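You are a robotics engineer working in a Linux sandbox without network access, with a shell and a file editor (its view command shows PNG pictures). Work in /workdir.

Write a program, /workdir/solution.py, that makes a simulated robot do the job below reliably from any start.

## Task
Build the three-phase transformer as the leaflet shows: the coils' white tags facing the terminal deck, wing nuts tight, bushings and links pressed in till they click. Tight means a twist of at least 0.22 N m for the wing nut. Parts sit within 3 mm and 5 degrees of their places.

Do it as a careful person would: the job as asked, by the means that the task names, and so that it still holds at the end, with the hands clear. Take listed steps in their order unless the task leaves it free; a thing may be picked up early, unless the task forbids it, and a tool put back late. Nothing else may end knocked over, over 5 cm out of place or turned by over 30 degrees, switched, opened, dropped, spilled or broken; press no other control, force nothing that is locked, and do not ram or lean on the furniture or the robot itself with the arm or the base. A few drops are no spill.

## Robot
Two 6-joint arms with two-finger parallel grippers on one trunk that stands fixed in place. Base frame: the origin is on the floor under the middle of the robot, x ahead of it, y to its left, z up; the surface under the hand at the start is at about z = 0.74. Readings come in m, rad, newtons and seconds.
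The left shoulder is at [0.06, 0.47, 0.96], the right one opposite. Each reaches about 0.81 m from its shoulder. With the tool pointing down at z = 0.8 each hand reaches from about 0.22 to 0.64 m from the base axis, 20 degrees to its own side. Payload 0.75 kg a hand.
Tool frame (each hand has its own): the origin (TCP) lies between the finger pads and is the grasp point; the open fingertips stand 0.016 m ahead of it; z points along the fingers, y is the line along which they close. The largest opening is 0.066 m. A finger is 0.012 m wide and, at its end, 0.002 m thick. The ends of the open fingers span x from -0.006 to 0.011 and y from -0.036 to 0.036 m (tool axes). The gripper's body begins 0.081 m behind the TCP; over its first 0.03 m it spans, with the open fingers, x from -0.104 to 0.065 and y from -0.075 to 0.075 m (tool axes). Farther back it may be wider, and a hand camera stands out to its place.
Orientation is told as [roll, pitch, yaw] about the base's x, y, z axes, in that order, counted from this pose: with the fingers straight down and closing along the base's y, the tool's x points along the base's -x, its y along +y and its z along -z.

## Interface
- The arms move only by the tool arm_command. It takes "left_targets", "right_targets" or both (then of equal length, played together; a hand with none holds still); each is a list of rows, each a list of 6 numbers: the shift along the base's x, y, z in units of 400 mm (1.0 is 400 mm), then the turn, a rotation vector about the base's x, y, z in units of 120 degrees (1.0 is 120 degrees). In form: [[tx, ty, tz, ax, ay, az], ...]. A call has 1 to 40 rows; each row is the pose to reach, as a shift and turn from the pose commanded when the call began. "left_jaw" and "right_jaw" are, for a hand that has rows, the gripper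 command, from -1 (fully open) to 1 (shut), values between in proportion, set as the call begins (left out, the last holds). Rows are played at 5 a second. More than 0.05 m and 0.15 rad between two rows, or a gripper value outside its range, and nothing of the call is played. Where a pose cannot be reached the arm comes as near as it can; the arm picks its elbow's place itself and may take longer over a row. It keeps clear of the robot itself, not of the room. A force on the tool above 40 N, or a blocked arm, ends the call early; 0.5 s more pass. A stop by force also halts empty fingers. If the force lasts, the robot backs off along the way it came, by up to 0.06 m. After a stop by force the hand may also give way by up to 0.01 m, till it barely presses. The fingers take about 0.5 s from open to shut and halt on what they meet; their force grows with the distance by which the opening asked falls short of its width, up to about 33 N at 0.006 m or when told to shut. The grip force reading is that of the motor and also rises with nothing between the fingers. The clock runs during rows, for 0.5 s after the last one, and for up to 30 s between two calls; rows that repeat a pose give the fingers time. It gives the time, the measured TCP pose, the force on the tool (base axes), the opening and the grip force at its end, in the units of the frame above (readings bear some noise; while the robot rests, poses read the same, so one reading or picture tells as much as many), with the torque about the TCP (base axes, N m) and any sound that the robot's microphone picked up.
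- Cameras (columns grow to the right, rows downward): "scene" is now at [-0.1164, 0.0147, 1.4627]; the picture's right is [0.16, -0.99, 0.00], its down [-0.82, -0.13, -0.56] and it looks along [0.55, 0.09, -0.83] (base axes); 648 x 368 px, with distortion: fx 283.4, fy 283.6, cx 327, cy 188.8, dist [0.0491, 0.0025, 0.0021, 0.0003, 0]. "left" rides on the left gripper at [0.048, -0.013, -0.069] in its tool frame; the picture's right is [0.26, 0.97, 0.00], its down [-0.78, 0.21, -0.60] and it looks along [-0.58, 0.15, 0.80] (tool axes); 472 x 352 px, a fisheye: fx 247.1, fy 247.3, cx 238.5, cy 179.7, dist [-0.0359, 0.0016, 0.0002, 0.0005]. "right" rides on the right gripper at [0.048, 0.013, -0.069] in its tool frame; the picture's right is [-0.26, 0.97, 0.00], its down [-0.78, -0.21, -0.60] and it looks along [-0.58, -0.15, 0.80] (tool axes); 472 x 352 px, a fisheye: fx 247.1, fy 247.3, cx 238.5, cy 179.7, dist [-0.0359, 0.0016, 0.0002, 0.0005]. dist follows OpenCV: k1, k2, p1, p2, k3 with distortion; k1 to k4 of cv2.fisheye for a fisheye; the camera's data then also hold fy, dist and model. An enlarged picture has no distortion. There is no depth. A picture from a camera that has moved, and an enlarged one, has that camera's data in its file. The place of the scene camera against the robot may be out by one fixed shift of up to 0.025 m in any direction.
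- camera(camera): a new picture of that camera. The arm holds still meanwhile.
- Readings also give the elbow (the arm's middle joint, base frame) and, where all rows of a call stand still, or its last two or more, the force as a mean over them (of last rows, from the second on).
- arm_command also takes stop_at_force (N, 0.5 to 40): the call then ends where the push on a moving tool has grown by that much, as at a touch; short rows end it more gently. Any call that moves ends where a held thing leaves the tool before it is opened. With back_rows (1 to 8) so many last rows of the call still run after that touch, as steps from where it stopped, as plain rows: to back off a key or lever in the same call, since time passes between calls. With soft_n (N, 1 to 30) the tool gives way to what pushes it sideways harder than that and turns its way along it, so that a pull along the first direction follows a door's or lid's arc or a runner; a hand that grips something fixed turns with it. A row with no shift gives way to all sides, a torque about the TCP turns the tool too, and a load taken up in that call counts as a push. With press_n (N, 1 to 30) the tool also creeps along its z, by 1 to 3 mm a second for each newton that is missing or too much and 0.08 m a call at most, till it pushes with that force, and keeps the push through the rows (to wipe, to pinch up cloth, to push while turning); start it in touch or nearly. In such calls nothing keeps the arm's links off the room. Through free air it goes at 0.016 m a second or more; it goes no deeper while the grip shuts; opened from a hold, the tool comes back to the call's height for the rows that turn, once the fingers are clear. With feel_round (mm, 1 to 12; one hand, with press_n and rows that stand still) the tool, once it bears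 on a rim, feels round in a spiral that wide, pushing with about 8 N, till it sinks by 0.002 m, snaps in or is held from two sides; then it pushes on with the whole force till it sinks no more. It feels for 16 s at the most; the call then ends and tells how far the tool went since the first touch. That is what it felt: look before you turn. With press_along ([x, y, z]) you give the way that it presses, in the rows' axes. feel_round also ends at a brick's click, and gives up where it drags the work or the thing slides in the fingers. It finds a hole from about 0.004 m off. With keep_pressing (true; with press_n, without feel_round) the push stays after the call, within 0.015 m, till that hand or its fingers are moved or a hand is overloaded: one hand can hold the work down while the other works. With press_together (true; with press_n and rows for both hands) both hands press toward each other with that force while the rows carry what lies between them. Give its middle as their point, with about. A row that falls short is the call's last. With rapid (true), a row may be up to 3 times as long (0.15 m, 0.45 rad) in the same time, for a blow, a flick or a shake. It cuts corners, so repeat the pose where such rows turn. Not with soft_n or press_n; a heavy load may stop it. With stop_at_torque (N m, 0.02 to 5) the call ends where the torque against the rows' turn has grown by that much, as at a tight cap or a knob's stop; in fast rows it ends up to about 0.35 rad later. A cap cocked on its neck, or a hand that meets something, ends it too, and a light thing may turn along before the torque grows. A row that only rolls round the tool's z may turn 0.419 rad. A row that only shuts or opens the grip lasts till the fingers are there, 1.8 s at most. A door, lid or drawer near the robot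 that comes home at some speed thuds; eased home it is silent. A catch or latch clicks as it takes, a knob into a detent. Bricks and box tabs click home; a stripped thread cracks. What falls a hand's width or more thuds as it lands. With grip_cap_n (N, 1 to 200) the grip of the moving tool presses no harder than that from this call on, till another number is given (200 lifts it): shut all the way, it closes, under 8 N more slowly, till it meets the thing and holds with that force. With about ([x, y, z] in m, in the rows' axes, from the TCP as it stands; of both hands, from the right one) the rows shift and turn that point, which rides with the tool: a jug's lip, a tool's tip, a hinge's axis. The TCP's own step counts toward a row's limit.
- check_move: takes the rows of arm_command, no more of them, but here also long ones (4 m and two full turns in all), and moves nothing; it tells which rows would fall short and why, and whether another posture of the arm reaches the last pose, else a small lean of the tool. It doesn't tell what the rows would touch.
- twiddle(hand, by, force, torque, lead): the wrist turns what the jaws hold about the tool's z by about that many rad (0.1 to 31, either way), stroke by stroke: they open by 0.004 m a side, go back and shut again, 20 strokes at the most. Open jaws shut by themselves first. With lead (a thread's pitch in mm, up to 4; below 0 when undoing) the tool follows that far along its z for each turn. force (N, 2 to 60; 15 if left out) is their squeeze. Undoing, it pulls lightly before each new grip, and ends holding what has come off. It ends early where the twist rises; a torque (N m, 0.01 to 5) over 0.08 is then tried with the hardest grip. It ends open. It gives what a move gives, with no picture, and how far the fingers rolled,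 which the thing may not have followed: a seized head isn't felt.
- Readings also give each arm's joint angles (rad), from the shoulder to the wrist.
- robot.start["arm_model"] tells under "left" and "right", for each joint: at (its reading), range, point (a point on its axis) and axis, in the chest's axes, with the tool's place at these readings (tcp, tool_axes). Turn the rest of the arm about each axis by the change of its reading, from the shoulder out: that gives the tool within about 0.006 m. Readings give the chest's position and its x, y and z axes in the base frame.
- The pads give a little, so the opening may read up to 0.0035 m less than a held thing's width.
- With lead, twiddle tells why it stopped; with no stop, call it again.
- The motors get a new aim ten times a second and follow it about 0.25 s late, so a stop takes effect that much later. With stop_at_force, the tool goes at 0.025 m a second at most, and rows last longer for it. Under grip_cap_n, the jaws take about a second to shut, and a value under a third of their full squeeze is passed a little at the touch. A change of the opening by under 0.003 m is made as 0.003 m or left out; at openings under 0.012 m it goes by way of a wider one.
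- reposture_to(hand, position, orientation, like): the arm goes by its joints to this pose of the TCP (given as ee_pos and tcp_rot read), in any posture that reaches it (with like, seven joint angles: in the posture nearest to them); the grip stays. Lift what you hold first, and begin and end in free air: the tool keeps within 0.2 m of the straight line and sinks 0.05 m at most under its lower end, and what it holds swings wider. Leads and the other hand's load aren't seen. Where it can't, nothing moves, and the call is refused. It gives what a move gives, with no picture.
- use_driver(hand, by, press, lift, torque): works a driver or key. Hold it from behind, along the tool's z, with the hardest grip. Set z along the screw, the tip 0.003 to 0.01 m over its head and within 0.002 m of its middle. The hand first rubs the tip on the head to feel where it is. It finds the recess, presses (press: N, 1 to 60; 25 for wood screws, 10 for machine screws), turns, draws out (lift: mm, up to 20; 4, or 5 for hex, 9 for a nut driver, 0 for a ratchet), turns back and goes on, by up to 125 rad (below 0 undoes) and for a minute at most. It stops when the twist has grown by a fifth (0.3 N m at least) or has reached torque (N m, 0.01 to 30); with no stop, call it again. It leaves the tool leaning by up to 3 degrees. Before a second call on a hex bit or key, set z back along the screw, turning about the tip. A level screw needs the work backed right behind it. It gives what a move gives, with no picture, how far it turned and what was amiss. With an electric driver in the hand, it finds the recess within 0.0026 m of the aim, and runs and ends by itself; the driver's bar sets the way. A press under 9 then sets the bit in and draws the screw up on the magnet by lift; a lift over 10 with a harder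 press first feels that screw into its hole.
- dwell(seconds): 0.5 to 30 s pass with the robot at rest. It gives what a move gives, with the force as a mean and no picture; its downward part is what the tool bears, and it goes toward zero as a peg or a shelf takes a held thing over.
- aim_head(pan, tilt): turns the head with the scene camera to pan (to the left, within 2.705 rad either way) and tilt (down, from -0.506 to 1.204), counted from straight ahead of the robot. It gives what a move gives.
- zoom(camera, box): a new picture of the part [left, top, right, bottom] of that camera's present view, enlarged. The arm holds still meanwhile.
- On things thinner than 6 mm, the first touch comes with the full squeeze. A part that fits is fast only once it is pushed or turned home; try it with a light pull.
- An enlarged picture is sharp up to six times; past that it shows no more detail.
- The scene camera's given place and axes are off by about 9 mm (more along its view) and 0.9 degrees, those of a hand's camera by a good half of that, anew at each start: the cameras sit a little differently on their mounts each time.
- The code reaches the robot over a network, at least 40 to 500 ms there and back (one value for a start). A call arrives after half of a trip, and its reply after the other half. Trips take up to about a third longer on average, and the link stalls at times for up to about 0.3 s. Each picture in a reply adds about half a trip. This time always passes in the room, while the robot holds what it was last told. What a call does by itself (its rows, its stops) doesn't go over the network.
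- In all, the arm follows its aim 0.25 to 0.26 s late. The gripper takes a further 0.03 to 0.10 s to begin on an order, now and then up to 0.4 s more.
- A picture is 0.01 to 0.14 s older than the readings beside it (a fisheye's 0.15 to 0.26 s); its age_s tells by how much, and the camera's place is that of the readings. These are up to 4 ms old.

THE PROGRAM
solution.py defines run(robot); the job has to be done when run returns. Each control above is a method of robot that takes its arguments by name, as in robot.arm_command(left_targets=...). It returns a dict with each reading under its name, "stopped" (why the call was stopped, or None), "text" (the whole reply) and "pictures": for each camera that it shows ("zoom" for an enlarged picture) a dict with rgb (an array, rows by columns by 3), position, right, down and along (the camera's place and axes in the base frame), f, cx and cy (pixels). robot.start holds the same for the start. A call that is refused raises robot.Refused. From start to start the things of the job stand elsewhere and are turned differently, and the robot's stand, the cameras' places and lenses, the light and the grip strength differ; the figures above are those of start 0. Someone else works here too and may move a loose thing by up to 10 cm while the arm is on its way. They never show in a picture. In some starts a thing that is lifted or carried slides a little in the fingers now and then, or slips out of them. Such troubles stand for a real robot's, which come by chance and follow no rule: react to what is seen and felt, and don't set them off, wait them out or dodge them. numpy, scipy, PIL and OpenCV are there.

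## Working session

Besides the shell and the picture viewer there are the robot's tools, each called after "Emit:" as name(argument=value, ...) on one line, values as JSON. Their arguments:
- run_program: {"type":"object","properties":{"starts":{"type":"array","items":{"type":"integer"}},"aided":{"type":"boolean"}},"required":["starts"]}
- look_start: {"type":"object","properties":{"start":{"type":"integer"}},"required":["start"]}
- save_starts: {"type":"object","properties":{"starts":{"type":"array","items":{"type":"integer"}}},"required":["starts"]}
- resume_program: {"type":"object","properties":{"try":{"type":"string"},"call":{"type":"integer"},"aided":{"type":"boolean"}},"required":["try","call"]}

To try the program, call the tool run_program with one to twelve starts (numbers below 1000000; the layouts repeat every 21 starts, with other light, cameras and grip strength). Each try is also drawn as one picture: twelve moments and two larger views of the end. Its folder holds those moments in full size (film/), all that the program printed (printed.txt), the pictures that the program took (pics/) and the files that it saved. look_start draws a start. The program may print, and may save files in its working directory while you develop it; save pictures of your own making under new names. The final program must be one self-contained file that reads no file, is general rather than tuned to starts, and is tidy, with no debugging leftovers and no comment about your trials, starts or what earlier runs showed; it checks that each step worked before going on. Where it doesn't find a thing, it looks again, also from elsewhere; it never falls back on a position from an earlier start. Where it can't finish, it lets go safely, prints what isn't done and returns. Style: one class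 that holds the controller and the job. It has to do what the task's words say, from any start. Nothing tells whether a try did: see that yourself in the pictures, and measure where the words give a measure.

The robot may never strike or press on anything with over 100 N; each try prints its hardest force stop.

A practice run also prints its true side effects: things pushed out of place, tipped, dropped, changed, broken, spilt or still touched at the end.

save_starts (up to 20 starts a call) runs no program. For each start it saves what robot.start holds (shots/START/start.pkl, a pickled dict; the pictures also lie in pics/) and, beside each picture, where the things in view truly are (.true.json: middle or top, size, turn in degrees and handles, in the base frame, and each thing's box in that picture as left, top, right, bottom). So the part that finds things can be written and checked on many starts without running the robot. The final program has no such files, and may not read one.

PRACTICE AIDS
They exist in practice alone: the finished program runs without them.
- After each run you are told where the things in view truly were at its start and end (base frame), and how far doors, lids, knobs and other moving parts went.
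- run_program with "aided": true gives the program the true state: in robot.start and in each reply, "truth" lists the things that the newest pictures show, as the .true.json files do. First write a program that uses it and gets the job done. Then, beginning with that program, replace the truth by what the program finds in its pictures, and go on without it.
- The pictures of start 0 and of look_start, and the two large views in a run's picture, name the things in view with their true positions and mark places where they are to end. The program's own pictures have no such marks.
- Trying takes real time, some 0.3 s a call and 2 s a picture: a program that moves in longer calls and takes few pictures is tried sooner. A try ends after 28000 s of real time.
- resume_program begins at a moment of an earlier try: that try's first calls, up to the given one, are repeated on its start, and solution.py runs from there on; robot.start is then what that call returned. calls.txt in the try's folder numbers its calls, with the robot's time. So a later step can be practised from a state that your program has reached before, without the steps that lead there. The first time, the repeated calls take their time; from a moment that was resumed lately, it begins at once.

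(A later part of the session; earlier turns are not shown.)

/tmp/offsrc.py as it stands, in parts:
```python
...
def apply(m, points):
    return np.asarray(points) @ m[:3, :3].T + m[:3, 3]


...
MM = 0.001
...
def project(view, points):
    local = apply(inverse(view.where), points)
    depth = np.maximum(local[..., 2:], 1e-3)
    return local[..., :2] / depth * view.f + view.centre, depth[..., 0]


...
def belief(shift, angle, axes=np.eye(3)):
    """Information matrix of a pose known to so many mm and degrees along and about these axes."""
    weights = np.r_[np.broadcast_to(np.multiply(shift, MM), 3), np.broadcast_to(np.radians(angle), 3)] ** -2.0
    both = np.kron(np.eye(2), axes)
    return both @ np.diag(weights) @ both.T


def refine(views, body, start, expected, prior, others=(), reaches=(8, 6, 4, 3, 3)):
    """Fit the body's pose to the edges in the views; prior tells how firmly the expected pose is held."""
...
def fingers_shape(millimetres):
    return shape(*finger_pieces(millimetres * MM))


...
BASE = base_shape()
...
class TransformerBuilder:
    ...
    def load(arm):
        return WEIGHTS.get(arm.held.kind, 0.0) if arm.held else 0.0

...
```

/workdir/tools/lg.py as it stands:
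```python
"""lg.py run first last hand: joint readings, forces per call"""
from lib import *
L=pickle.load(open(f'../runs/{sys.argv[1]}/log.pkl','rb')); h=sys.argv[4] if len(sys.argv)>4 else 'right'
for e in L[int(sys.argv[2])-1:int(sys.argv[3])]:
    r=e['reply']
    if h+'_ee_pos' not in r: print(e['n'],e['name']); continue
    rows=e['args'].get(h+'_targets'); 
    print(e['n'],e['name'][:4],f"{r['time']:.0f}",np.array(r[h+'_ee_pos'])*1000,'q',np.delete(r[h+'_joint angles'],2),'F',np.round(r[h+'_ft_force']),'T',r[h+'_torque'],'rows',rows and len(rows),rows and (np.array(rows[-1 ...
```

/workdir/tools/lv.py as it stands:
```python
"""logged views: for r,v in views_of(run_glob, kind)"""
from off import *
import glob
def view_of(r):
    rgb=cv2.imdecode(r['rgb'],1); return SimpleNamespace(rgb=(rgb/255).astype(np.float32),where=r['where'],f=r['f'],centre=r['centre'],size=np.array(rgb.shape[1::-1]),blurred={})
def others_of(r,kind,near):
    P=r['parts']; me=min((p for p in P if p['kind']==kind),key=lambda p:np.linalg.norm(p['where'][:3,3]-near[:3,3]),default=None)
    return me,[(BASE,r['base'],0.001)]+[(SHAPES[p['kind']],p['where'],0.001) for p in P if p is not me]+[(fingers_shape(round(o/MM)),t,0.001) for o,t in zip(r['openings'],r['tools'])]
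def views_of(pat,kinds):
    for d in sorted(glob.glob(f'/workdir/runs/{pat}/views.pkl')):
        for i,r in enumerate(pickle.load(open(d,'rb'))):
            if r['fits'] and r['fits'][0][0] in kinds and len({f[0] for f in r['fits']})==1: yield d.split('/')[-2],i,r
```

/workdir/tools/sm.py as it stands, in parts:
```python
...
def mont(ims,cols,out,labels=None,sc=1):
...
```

View /workdir/v/t0.png

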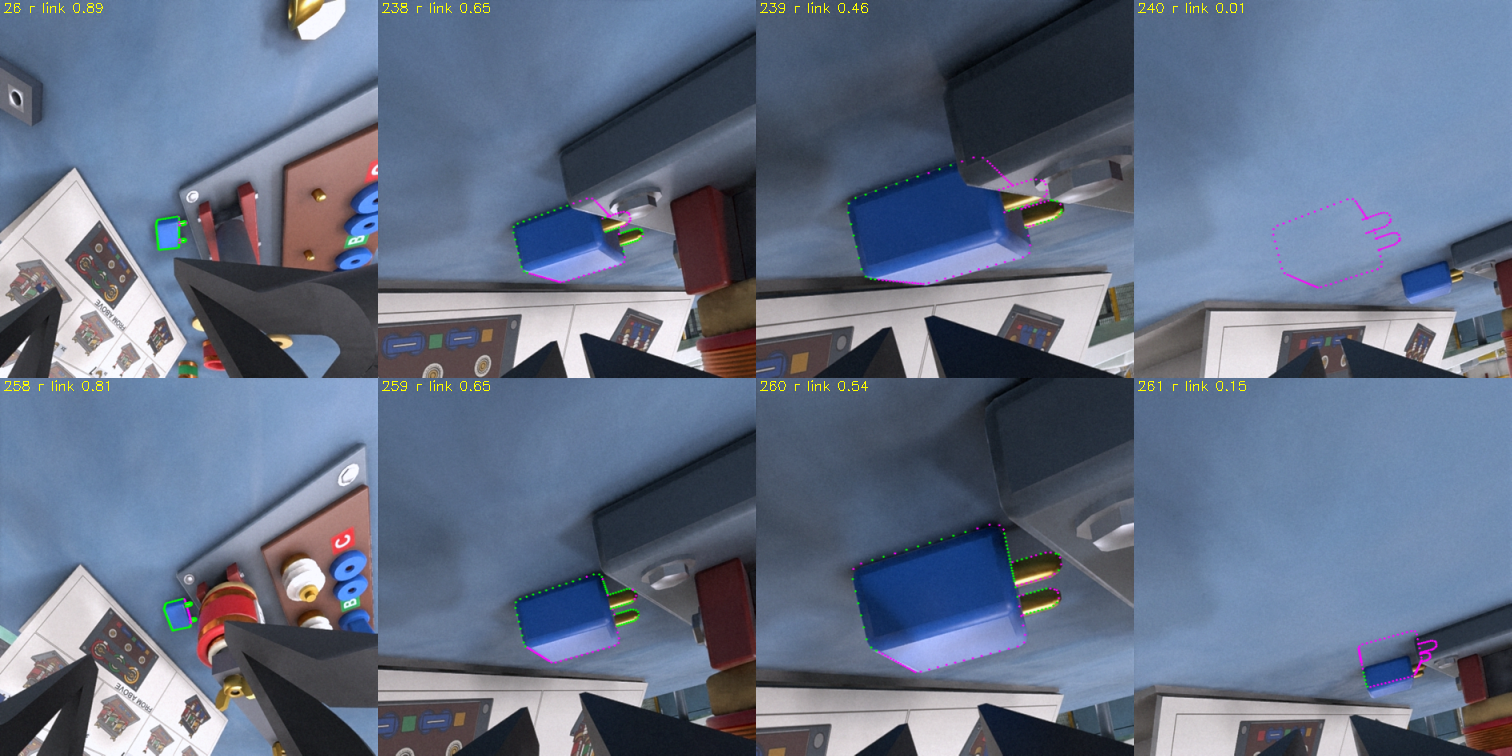

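```bash
cd /workdir/tools && python lg.py 025_start8 868 872 right | cut -c1-170; cat > t2.py <<'E'
from lv import *
V=pickle.load(open('../runs/025_start8/views.pkl','rb')); ims=[]
for i in (26,238,260,3,5,12):
    r=V[i]; v=view_of(r); B=r['base']
    f=refine([v],BASE,B,B,belief(3,1),[(fingers_shape(round(o/MM)),t,0.001) for o,t in zip(r['openings'],r['tools'])],(10,8,6,4,3,3)); B=f.where if i not in (238,260) else B
    im=cv2.resize((v.rgb*255).astype(np.uint8),None,fx=2,fy=2,interpolation=cv2.INTER_CUBIC)
    a=np.arange(24)*np.pi/12; P=[]
    for x,y in product((25,-109),(109,-109)):
        P+= [(x+r_*np.cos(t),y+r_*np.sin(t),z) for t in a for r_,z in ((6.5,12.4),(4.5,17))]
    P+=[(x,y,z) for x in (35,) for y in np.arange(-119,120,3) for z in (0,12.4)]+[(x,y,z) for x in np.arange(-119,35,3) for y in (-119,119) for z in (0,12.4)]
    for p in project(v,apply(B,np.array(P)*MM))[0]: cv2.circle(im,tuple(((p+0.5)*2).round().astype(int).tolist()),1,(255,0,255),-1)
    c=((project(v,apply(B,np.array([25,-109,14])*MM))[0])*2).astype(int); c=np.clip(c,200,944-200); ims.append(im[c[1]-200:c[1]+200,c[0]-200:c[0]+200])
mont(ims,3,'../v/t0.png',list('abcdef'),1)
E
python t2.py
```

```text
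868 arm_ 1728 [631.4 -78.5 766.1] q [ 0.454  1.129  1.052  1.597  0.531 -1.937] F [-5. -2.  4.] T [0.04, 0.01, -0.08] rows 4 [10. 18. -9. -5. -6. 27.]
869 arm_ 1729 [630.  -77.  766.2] q [ 0.456  1.129  1.052  1.599  0.536 -1.937] F [1. 1. 3.] T [-0.04, -0.03, -0.07] rows 2 [-5. -0. -6.  2. 13.  6.]
870 arm_ 1738 [ 616.5 -198.9  752.5] q [ 0.237  1.012  1.363  1.644  0.731 -2.173] F [3. 6. 4.] T [-0.58, 0.39, -0.42] rows 40 [  -3. -145.  -11.  -23.   16.   -3.]
871 arm_ 1739 [ 616.6 -206.   752.6] q [ 0.222  1.009  1.37   1.637  0.744 -2.178] F [4. 6. 5.] T [-0.6, 0.42, -0.39] rows 3 [-0. -8.  0. -0.  0.  0.]
872 arm_ 1740 [ 615.6 -206.4  752.7] q [ 0.22   1.009  1.37   1.632  0.749 -2.18 ] F [-2. -1.  5.] T [-0.42, 0.22, 0.05] rows 2 [-9. 25. -1. 21. 23. 24.]
```

View /workdir/v/t0.png

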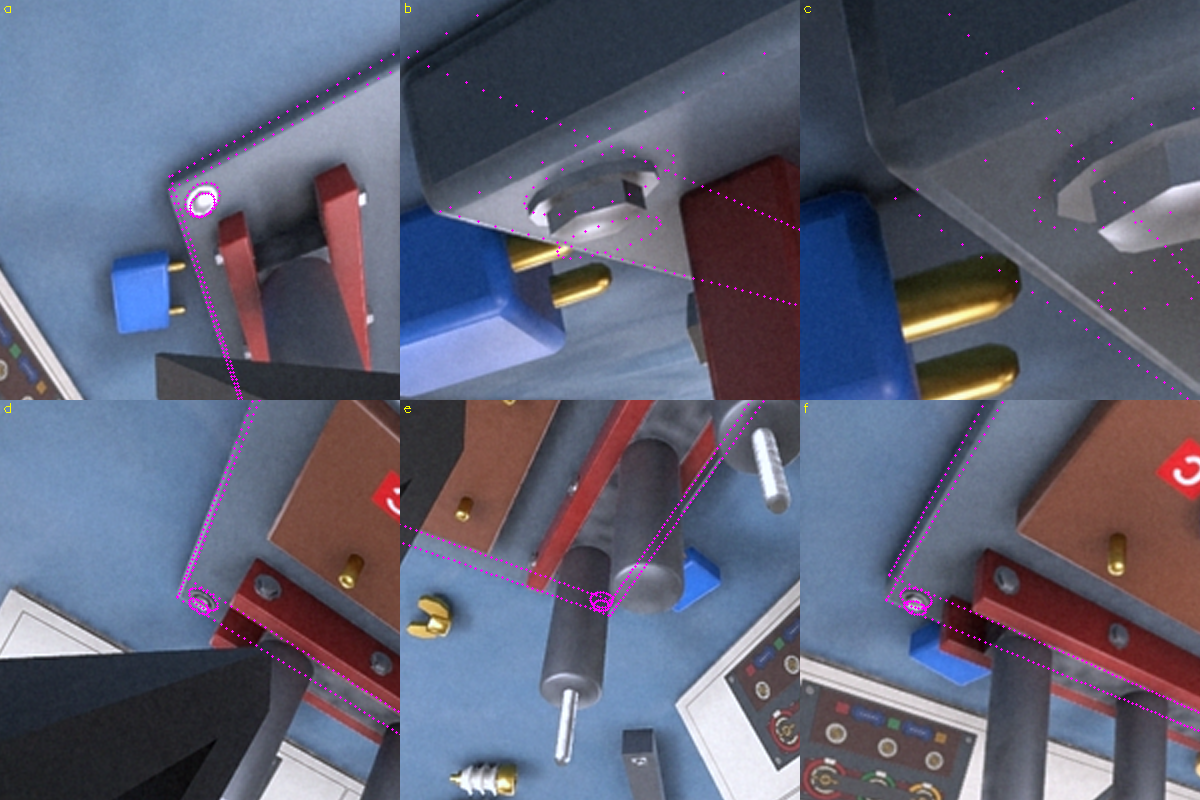

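```bash
cd /workdir && wc -l src/*.py && cat build.sh
```

```text
    40 src/consts.py
   324 src/control.py
   162 src/finding.py
    86 src/grips.py
   173 src/handling.py
    11 src/head.py
   125 src/job.py
   142 src/kin.py
   115 src/models.py
   170 src/mounting.py
   283 src/planning.py
   151 src/shapes.py
    92 src/survey.py
   188 src/vision.py
  2062 total
#!/bin/bash
# build.sh [experiment file]  -> solution.py (dev build if an experiment is given)
cd /workdir
P=""; for f in head kin shapes vision models consts grips finding control survey planning handling mounting job; do [ -f src/$f.py ] && P="$P src/$f.py"; done
python - $1 $P <<'F'
import sys
a=sys.argv[1:]; exp=a.pop(0) if not a[0].startswith('src/') else None
out=''
for f in a:
    t=open(f).read().strip('\n')
    out+=('' if not out else '\n\n' if t.startswith('    ') or f.endswith(('kin.py','consts.py')) else '\n\n\n')+t
out+='\n'+(open('tools/dev.py').read()+'\n\n'+open('exp/common.py').read()+'\n\n'+open(exp).read() if exp else '\n\ndef run(robot):\n    TransformerBuilder(robot).build()\n')
compile(out,'solution.py','exec'); open('solution.py','w').write(out)
F
```

```bash
cd /workdir && cat src/head.py src/consts.py src/control.py
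```

```text
from contextlib import suppress
from functools import cache
from itertools import product
from types import SimpleNamespace

import cv2
import numpy as np
from scipy.optimize import least_squares
from scipy.spatial import ConvexHull
from scipy.spatial.transform import Rotation


ROW_UNITS = np.array([0.4] * 3 + [np.radians(120)] * 3)
WEIGHTS = {"yoke": 6.3, "inner": 2.0, "green": 2.7, "yellow": 2.7, "red": 2.7}
SHOULDER_STRENGTH = 12.2
TIGHT = 0.45
STAND_OFF, LIFT, HOVER = 0.045, 0.035, 0.012
PARKED = {hand: solve_arm(hand, pose((0.22, -side * 0.55, 1.12), DOWN)) for hand, side in SIDE.items()}
RELAY_COST = 2.5
ASIDES = (0.0, 0.012, -0.012, 0.024, -0.024)
SLIDE_GRID = np.arange(-32, 33) * 0.01
CUBE = np.array(list(product((-1, 1), repeat=3)))
COILS = ("green", "yellow", "red")
WALLS = {"ring": 0.0208, "inner": 0.0165, **dict.fromkeys(COILS, 0.0248)}
TURNED = COILS + ("ring", "inner", "bushing")
HALF_TURN = [pose(), pose(rotation=spin(2, np.pi))]
UPENDED = pose(0.056 * Z, spin(0, np.pi))
ROUND = [pose(rotation=spin(2, angle)) for angle in np.arange(24) * np.pi / 12]


def kind_of(count, paint, ups, copies):
    """How many the kit holds, the paint to seek, the ways it can lie (its own direction that is up), its symmetry."""
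    return SimpleNamespace(count=count, paint=PAINTS.index(paint), ups=ups, copies=np.array(copies))


KIT = {**{paint: kind_of(1, paint, [Z, Y, -Z], [pose()]) for paint in COILS},
       "inner": kind_of(3, "copper", [Z, Y], ROUND), "ring": kind_of(3, "tan", [Z], ROUND),
       "rest": kind_of(1, "tan", [Z], HALF_TURN), "link": kind_of(2, "blue", [Y, X, -Z], HALF_TURN),
       "bushing": kind_of(3, "white", [Y, Z], ROUND), "nut": kind_of(2, "brass", [Y, Z], HALF_TURN),
       "yoke": kind_of(1, "grey", [Z, Y], HALF_TURN)}


def burden(arm, kind, tools):
    """What it costs to lift this kind of part with the tool at these poses; from 1 on the shoulder may be too weak."""
    moments = strain(solve_arm(arm.hand, tools), WEIGHTS.get(kind, 0.0))
    return np.maximum(moments - arm.strength + 1.2, 0) * (kind in WEIGHTS)


def require(condition, trouble):
    if not condition:
        raise RuntimeError(trouble)


class TransformerBuilder:
    """Drives the two arms and builds the transformer."""

    def __init__(self, robot):
        self.robot = robot
        self.troubles = (RuntimeError, robot.Refused)
        self.lenses = robot.start["pictures"]
        self.gains = {}
        self.scene_fix = pose()
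        self.base = None
        self.fixtures = [PLATFORM]
        self.parts = []
        self.seats = seats_in_order()
        self.top = None
        self.sightings = []
        self.sounds = []
        self.phantoms = []
        self.reserved = []
        self.doubts = {kind: np.zeros(len(grips_of(kind).costs)) for kind in KIT if kind != "rest"}
        self.random = np.random.default_rng(0)
        self.arms = [SimpleNamespace(hand=hand, offsets=np.zeros(6), strength=SHOULDER_STRENGTH, held=None, grip=None,
                                     hold=0.0, mount=None, lens=None) for hand in SIDE]
        self.take_readings(robot.start)
        for arm in self.arms:
            arm.command = arm.motors - droop(arm.hand, arm.motors)[0]
            arm.lean = np.zeros(6)

    # ------------------------------------------------------------ readings

    def call(self, name, **arguments):
        reply = getattr(self.robot, name)(**arguments)
        if "left_ee_pos" in reply:
            self.take_readings(reply)
        if reply.get("heard"):
            self.sounds.append(reply["heard"])
        return reply

    def take_readings(self, reply):
        for arm in self.arms:
            hand = arm.hand
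            arm.motors = np.delete(reply[hand + "_joint angles"], 2)
            rotation = Rotation.from_euler("xyz", reply[hand + "_tcp_rot"]).as_matrix() @ DOWN
            self.fit_motors(arm, pose(reply[hand + "_ee_pos"], rotation), 0.0006)
            arm.opening = reply[hand + "_width"]
            arm.force, arm.torque = np.array(reply[hand + "_ft_force"]), np.array(reply[hand + "_torque"])

    @staticmethod
    def fit_motors(arm, reported, spread):
        """Refine the joint angles, known to within spread, by a reported tool pose."""
        now, rates = chain(arm.hand, arm.motors)[0], jacobian(arm.hand, arm.motors)
        weighted = rates.T @ belief(0.12, 0.03)
        arm.motors = arm.motors + np.linalg.solve(weighted @ rates + np.eye(6) / spread ** 2,
                                                  weighted @ offset(reported, now, now[:3, 3]))

    @staticmethod
    def joints(arm):
        return arm.motors + arm.offsets

    def tool(self, arm):
        return chain(arm.hand, self.joints(arm))[0]

    @staticmethod
    def load(arm):
        return WEIGHTS.get(arm.held.kind, 0.0) if arm.held else 0.0

    def overtaxed(self, arm, q, spare=0.0):
        """Whether in this posture the shoulder can hold and lower the load, but not raise it."""
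        return self.load(arm) > 0 and strain(q, self.load(arm)) > arm.strength - spare

    # ------------------------------------------------------------ moving

    def follow(self, arm, path, press=0.0, touching=False, rest=1, **options):
        """Drive the joints through these angles, allowing for droop and friction and bearing down with press newtons.

        Returns the reason for an early stop, or None.
        """
        hand, load, commands, stopped = arm.hand, self.load(arm), [], None
        first = before = self.joints(arm)
        for q in path:
            bent, play = droop(hand, q, load - press)
            if not press:
                arm.lean = np.where(np.abs(q - before) > 3e-4, np.sign(q - before), arm.lean)
            last = commands[-1] if commands else arm.command
            commands += joint_steps(hand, last, q - arm.offsets - bent + arm.lean * play, 0.048, 0.14)
            before = q
        commands += commands[-1:] * rest
        while commands and not stopped:
            origin, batch, commands = chain(hand, arm.command)[0], commands[:40], commands[40:]
            rows = [offset(chain(hand, c)[0], origin, origin[:3, 3]) / ROW_UNITS for c in batch]
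            stopped = self.call("arm_command", **{hand + "_targets": np.array(rows).tolist()}, **options)["stopped"]
            arm.command = batch[-1]
        now = self.joints(arm)
        bent, play = droop(hand, now, load)
        if stopped:
            arm.command, arm.lean = arm.motors - bent, np.zeros(6)
        elif not touching:
            driven = (np.abs(now - first) > 0.003) & (arm.lean != 0)
            arm.command = np.where(driven, arm.motors - bent + arm.lean * play, arm.command)
        if load and now[1] - path[-1][1] > 0.03 and (not stopped or "blocked" in stopped):
            arm.strength = np.clip(strain(now, load) - 0.3, SHOULDER_STRENGTH - 1.2, arm.strength)
        if arm.held and (arm.opening < 0.5 * arm.hold or "left the tool" in (stopped or "")):
            self.forget(arm.held)
            arm.held = None
            raise RuntimeError("the part slipped out of the fingers")
        return stopped

    def line(self, arm, goal, stride=0.012):
        """Joint angles along the straight way to a pose; None where it leaves the arm's reach.

        Where the shoulder is too weak to rise, the elbow keeps the height and the tool strays outward.
        """
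        hand, start, path = arm.hand, self.tool(arm), [self.joints(arm)]
        span = offset(goal, start, start[:3, 3])
        count = int(max(np.linalg.norm(span[:3]) / stride, np.linalg.norm(span[3:]) / 0.1)) + 1
        for i in range(count):
            tool = between(start, goal, (i + 1) / count)
            q = solve_arm(hand, tool)
            held = shoulder_held(hand, q, path[-1][1])
            path.append(held if q[1] < path[-1][1] and self.overtaxed(arm, held) else q)
            if np.isinf(awkwardness(hand, np.array([tool, chain(hand, path[-1])[0]]), 0.12)).any():
                return None
        return path[1:]

    def glide(self, arm, goal, stride=0.012, **options):
        """Move straight to a pose; True if nothing stopped the arm."""
        path = self.line(arm, goal, stride)
        return path is not None and not self.follow(arm, path, **options)

    def set_jaws(self, arm, opening):
        jaw = float(np.clip(1 - opening / 0.033, -1, 1))
        self.call("arm_command", **{arm.hand + "_targets": [[0.0] * 6] * 2, arm.hand + "_jaw": jaw})

    # ------------------------------------------------------------ finding a way

    def things(self, without=None):
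        """Every shape that stands in the room, with its pose."""
        held = [arm.held for arm in self.arms]
        parts = [p for p in self.parts if p is not without and not any(p is h for h in held)]
        return self.fixtures + [(BASE, self.base)] + [(SHAPES[p.kind], p.where) for p in parts]

    @staticmethod
    def room(arm, q, opening, things, limit, load=None):
        """How clear the gripper, the forearm and a load's points stay of these things, and of the table."""
        points, margins = gripper_skin(arm.hand, int(np.ceil(opening / MM / 2)) * 2)
        if load is not None:
            points, margins = np.vstack([points, load]), np.r_[margins, np.full(len(load), 0.002)]
        tool, joints, _ = chain(arm.hand, q)
        points = apply(tool, points)
        above = (points[:, 2] - TABLE - margins).min()
        if above < -0.01:
            return above, above
        forearm = clearance(np.linspace(joints[2], joints[3], 12), np.full(12, 0.035), things, limit)
        return clearance(points, margins, things, forearm), above

    def way_test(self, arm, ends, room):
        """A test of whether the way between two postures keeps that room from things, or less of it near the ends."""
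        hand, things = arm.hand, self.things()
        load = apply(arm.grip, skin_of(arm.held.kind)) if arm.held else None

        def room_at(q):
            return min(self.room(arm, q, arm.opening, things, room, load))

        gaps = [(chain(hand, q)[0][:3, 3], room_at(q)) for q in ends]

        def free(first, last):
            steps = joint_steps(hand, first, last, 0.014, 0.08)
            if last[1] < first[1] - 0.003 and any(self.overtaxed(arm, q) for q in [first] + steps):
                return False
            for q in steps:
                place = chain(hand, q)[0][:3, 3]
                wanted = min(gap - 0.001 + 0.1 * np.linalg.norm(place - end) for end, gap in gaps)
                if room_at(q) < min(wanted, 0.9 * room):
                    return False
            return True

        return free

    def route(self, arm, goal, room):
        """Joint angles along a free way to a posture; None if none is found."""
        start = self.joints(arm)
        free = self.way_test(arm, (start, goal), room)

        def raised(q, lift, fold, jitter=0.0):
            step = [0, -lift - 0.5 * fold, fold, 0, 0, 0] + jitter * self.random.normal(size=6)
            if self.overtaxed(arm, start):
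                step[1:3] = 0, -lift
            return permitted(q + step)

        ways = [(0, 0, 0), (0.1, 0, 0), (0.2, 0, 0), (0.33, 0, 0), (0.15, 0.3, 0), (0.3, 0.3, 0), (0.45, 0.1, 0), (0.3, 0.6, 0)]
        ways += [(self.random.uniform(0.05, 0.6), self.random.uniform(-0.2, 0.7), 0.08) for _ in range(35)]
        exits, entries = [], []
        for way in ways:
            out, into = (raised(q, *way) if way[0] else q for q in (start, goal))
            new_exits = [out] if free(start, out) else []
            new_entries = [into] if free(into, goal) else []
            pairs = list(product(new_exits, entries)) + list(product(exits + new_exits, new_entries))
            exits, entries = exits + new_exits, entries + new_entries
            for out, into in pairs[-6:]:
                if free(out, into):
                    legs = [(start, out), (out, into), (into, goal)]
                    return [q for a, b in legs if a is not b for q in joint_steps(arm.hand, a, b) + [b]]
        return None

    def travel(self, arm, goal, room=0.012):
        """Go to a posture through free air, if need be with less room to spare; True on arrival."""
        path = self.route(arm, goal, room) or self.route(arm, goal, room / 3)
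        return path is not None and not self.follow(arm, path, rest=0)

    def parked(self, arm):
        return np.abs(PARKED[arm.hand] - self.joints(arm)).max() < 0.15

    def park(self, arm):
        goal = PARKED[arm.hand]
        if self.parked(arm):
            return True
        if self.base is None:
            return not self.follow(arm, joint_steps(arm.hand, self.joints(arm), goal))
        return self.travel(arm, goal)

    # ------------------------------------------------------------ looking

    def scene_view(self, points):
        """An enlarged picture of these points from the head."""
        lens = self.lenses["scene"]
        box = frame_box(lens, self.scene_fix @ camera_pose(lens), points)
        picture = self.call("zoom", camera="scene", box=box.tolist())["pictures"]["zoom"]
        if "scene" not in self.gains:
            self.gains["scene"] = table_gains(picture["rgb"])
        return make_view(picture, self.scene_fix @ camera_pose(picture), self.gains["scene"])

    def hand_view(self, arm, points):
        """An enlarged picture of these points from the hand."""
        box = frame_box(self.lenses[arm.hand], self.tool(arm) @ arm.lens, points)
        picture = self.call("zoom", camera=arm.hand, box=box.tolist())["pictures"]["zoom"]
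        self.fit_motors(arm, camera_pose(picture) @ inverse(arm.mount), 0.02)
        return make_view(picture, self.tool(arm) @ arm.lens, self.gains[arm.hand])

    def blockers(self, without=None):
        """What may hide an outline: the parts, the fingers and what they hold."""
        found = [(body, where, 0.001) for body, where in self.things(without)[len(self.fixtures):]]
        for arm in self.arms:
            found.append((fingers_shape(round(arm.opening / MM)), self.tool(arm), 0.001))
            if arm.held and arm.held is not without:
                found.append((SHAPES[arm.held.kind], self.tool(arm) @ arm.grip, 0.002))
        return [entry for entry in found if entry[0] is not without]

    # ------------------------------------------------------------ calibration

    def calibrate_lens(self, arm):
        """Find where the hand's camera truly sits, by the fingers in its picture."""
        self.follow(arm, [self.joints(arm)], rest=0)
        self.set_jaws(arm, 0.04)
        picture = self.call("zoom", camera=arm.hand, box=[118, 70, 358, 290])["pictures"]["zoom"]
        before = chain(arm.hand, arm.motors)[0]
        self.call("dwell", seconds=0.5)
        arm.mount = inverse(between(before, chain(arm.hand, arm.motors)[0], 0.5)) @ camera_pose(picture)
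        self.gains[arm.hand] = table_gains(self.lenses[arm.hand]["rgb"])
        view, fingers = make_view(picture, arm.mount, self.gains[arm.hand]), shape(*finger_pieces(arm.opening))
        found = refine([view], fingers, slide(view, fingers, pose(), 0.012)[0], pose(), belief(5, 0.5), (),
                       (14, 10, 6, 4, 3, 3))
        arm.lens = inverse(found.where) @ arm.mount
        return found.score

    def sight_base(self, arm, radius):
        """Look at the base from the hand and keep the sighting for the calibration."""
        view = self.hand_view(arm, apply(self.base, BASE.corners * 1.15))
        others, where = self.blockers(BASE), self.base
        for reach in (radius, radius / 4):
            where = slide(view, BASE, where, reach, others)[0]
        found = refine([view], BASE, where, where, belief(20, 4), others, (12, 10, 8, 6, 4, 3, 3))
        if found.score > 0.55 and found.support > 120:
            self.sightings.append((arm, arm.motors, inverse(found.where) @ self.tool(arm)))
            self.fit_offsets()
        return found

    def fit_offsets(self):
        """Fit the joints' zero errors and the base's place to all sightings."""
        guess = self.base

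        def placed(x):
            return pose((*(guess[:2, 3] + x[:2]), TABLE), spin(2, x[2] + turn_of(guess)[2]))

        def misses(x):
            offsets, rows = dict(zip(SIDE, x[3:].reshape(2, 6))), []
            for arm, motors, tool_in_base in self.sightings:
                tool = chain(arm.hand, motors + offsets[arm.hand])[0]
                rows.append(offset(placed(x) @ tool_in_base, tool, tool[:3, 3]) / ([0.0006] * 3 + [0.003] * 3))
            return np.r_[np.ravel(rows), x / np.r_[0.03, 0.03, 0.1, np.tile([0.01, 0.02, 0.02, 0.06, 0.06, 0.1], 2)]]

        start = np.r_[np.zeros(3), self.arms[0].offsets, self.arms[1].offsets]
        best = least_squares(misses, start, loss="soft_l1", f_scale=2.0, x_scale=0.01).x
        self.base = placed(best)
        for arm, offsets in zip(self.arms, best[3:].reshape(2, 6)):
            arm.offsets = offsets

    def outlooks(self, arm, point, tilts):
        """Postures, with the tool's tilt in this range, from which the hand's camera looks at the point."""
        side, things, found = SIDE[arm.hand], self.things(), []
        for _ in range(1500):
            heading, tilt, roll, distance = self.random.uniform((-0.5, tilts[0], -0.5, 0.18), (1.7, tilts[1], 0.5, 0.3))
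            rotation = spin(2, side * heading) @ spin(1, -tilt) @ spin(0, roll) @ DOWN
            sight = rotation @ arm.lens[:3, :3] @ unit(np.r_[self.random.uniform((-0.35, -0.4), (0.35, 0.0)), 1])
            tool = pose(point - distance * sight - rotation @ arm.lens[:3, 3], rotation)
            q = solve_arm(arm.hand, tool)
            if awkwardness(arm.hand, tool) < 1.0 and min(self.room(arm, q, WIDEST, things, 0.04)) > 0.035:
                found.append(q)
        return np.array(found)

    def calibrate_arm(self, arm):
        """Look at the base with the wrist in postures as unlike as may be."""
        self.set_jaws(arm, WIDEST)
        found = self.outlooks(arm, apply(self.base, (-0.04, 0, 0.05)), (-0.1, 1.1))
        chosen = [found[np.argmin(np.linalg.norm(found - found.mean(0), axis=1))]]
        while len(chosen) < 8:
            chosen.append(found[np.argmax(np.linalg.norm(found[:, None] - np.array(chosen), axis=2).min(1))])
        for q in chosen[:1] + sorted(chosen[1:], key=lambda q: q[3]):
            if self.travel(arm, q, 0.035):
                self.sight_base(arm, 0.012 if self.sighted(arm) > 1 else 0.035)
        return self.sighted(arm) >= 4

    def sighted(self, arm):
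        return sum(entry[0] is arm for entry in self.sightings)
```

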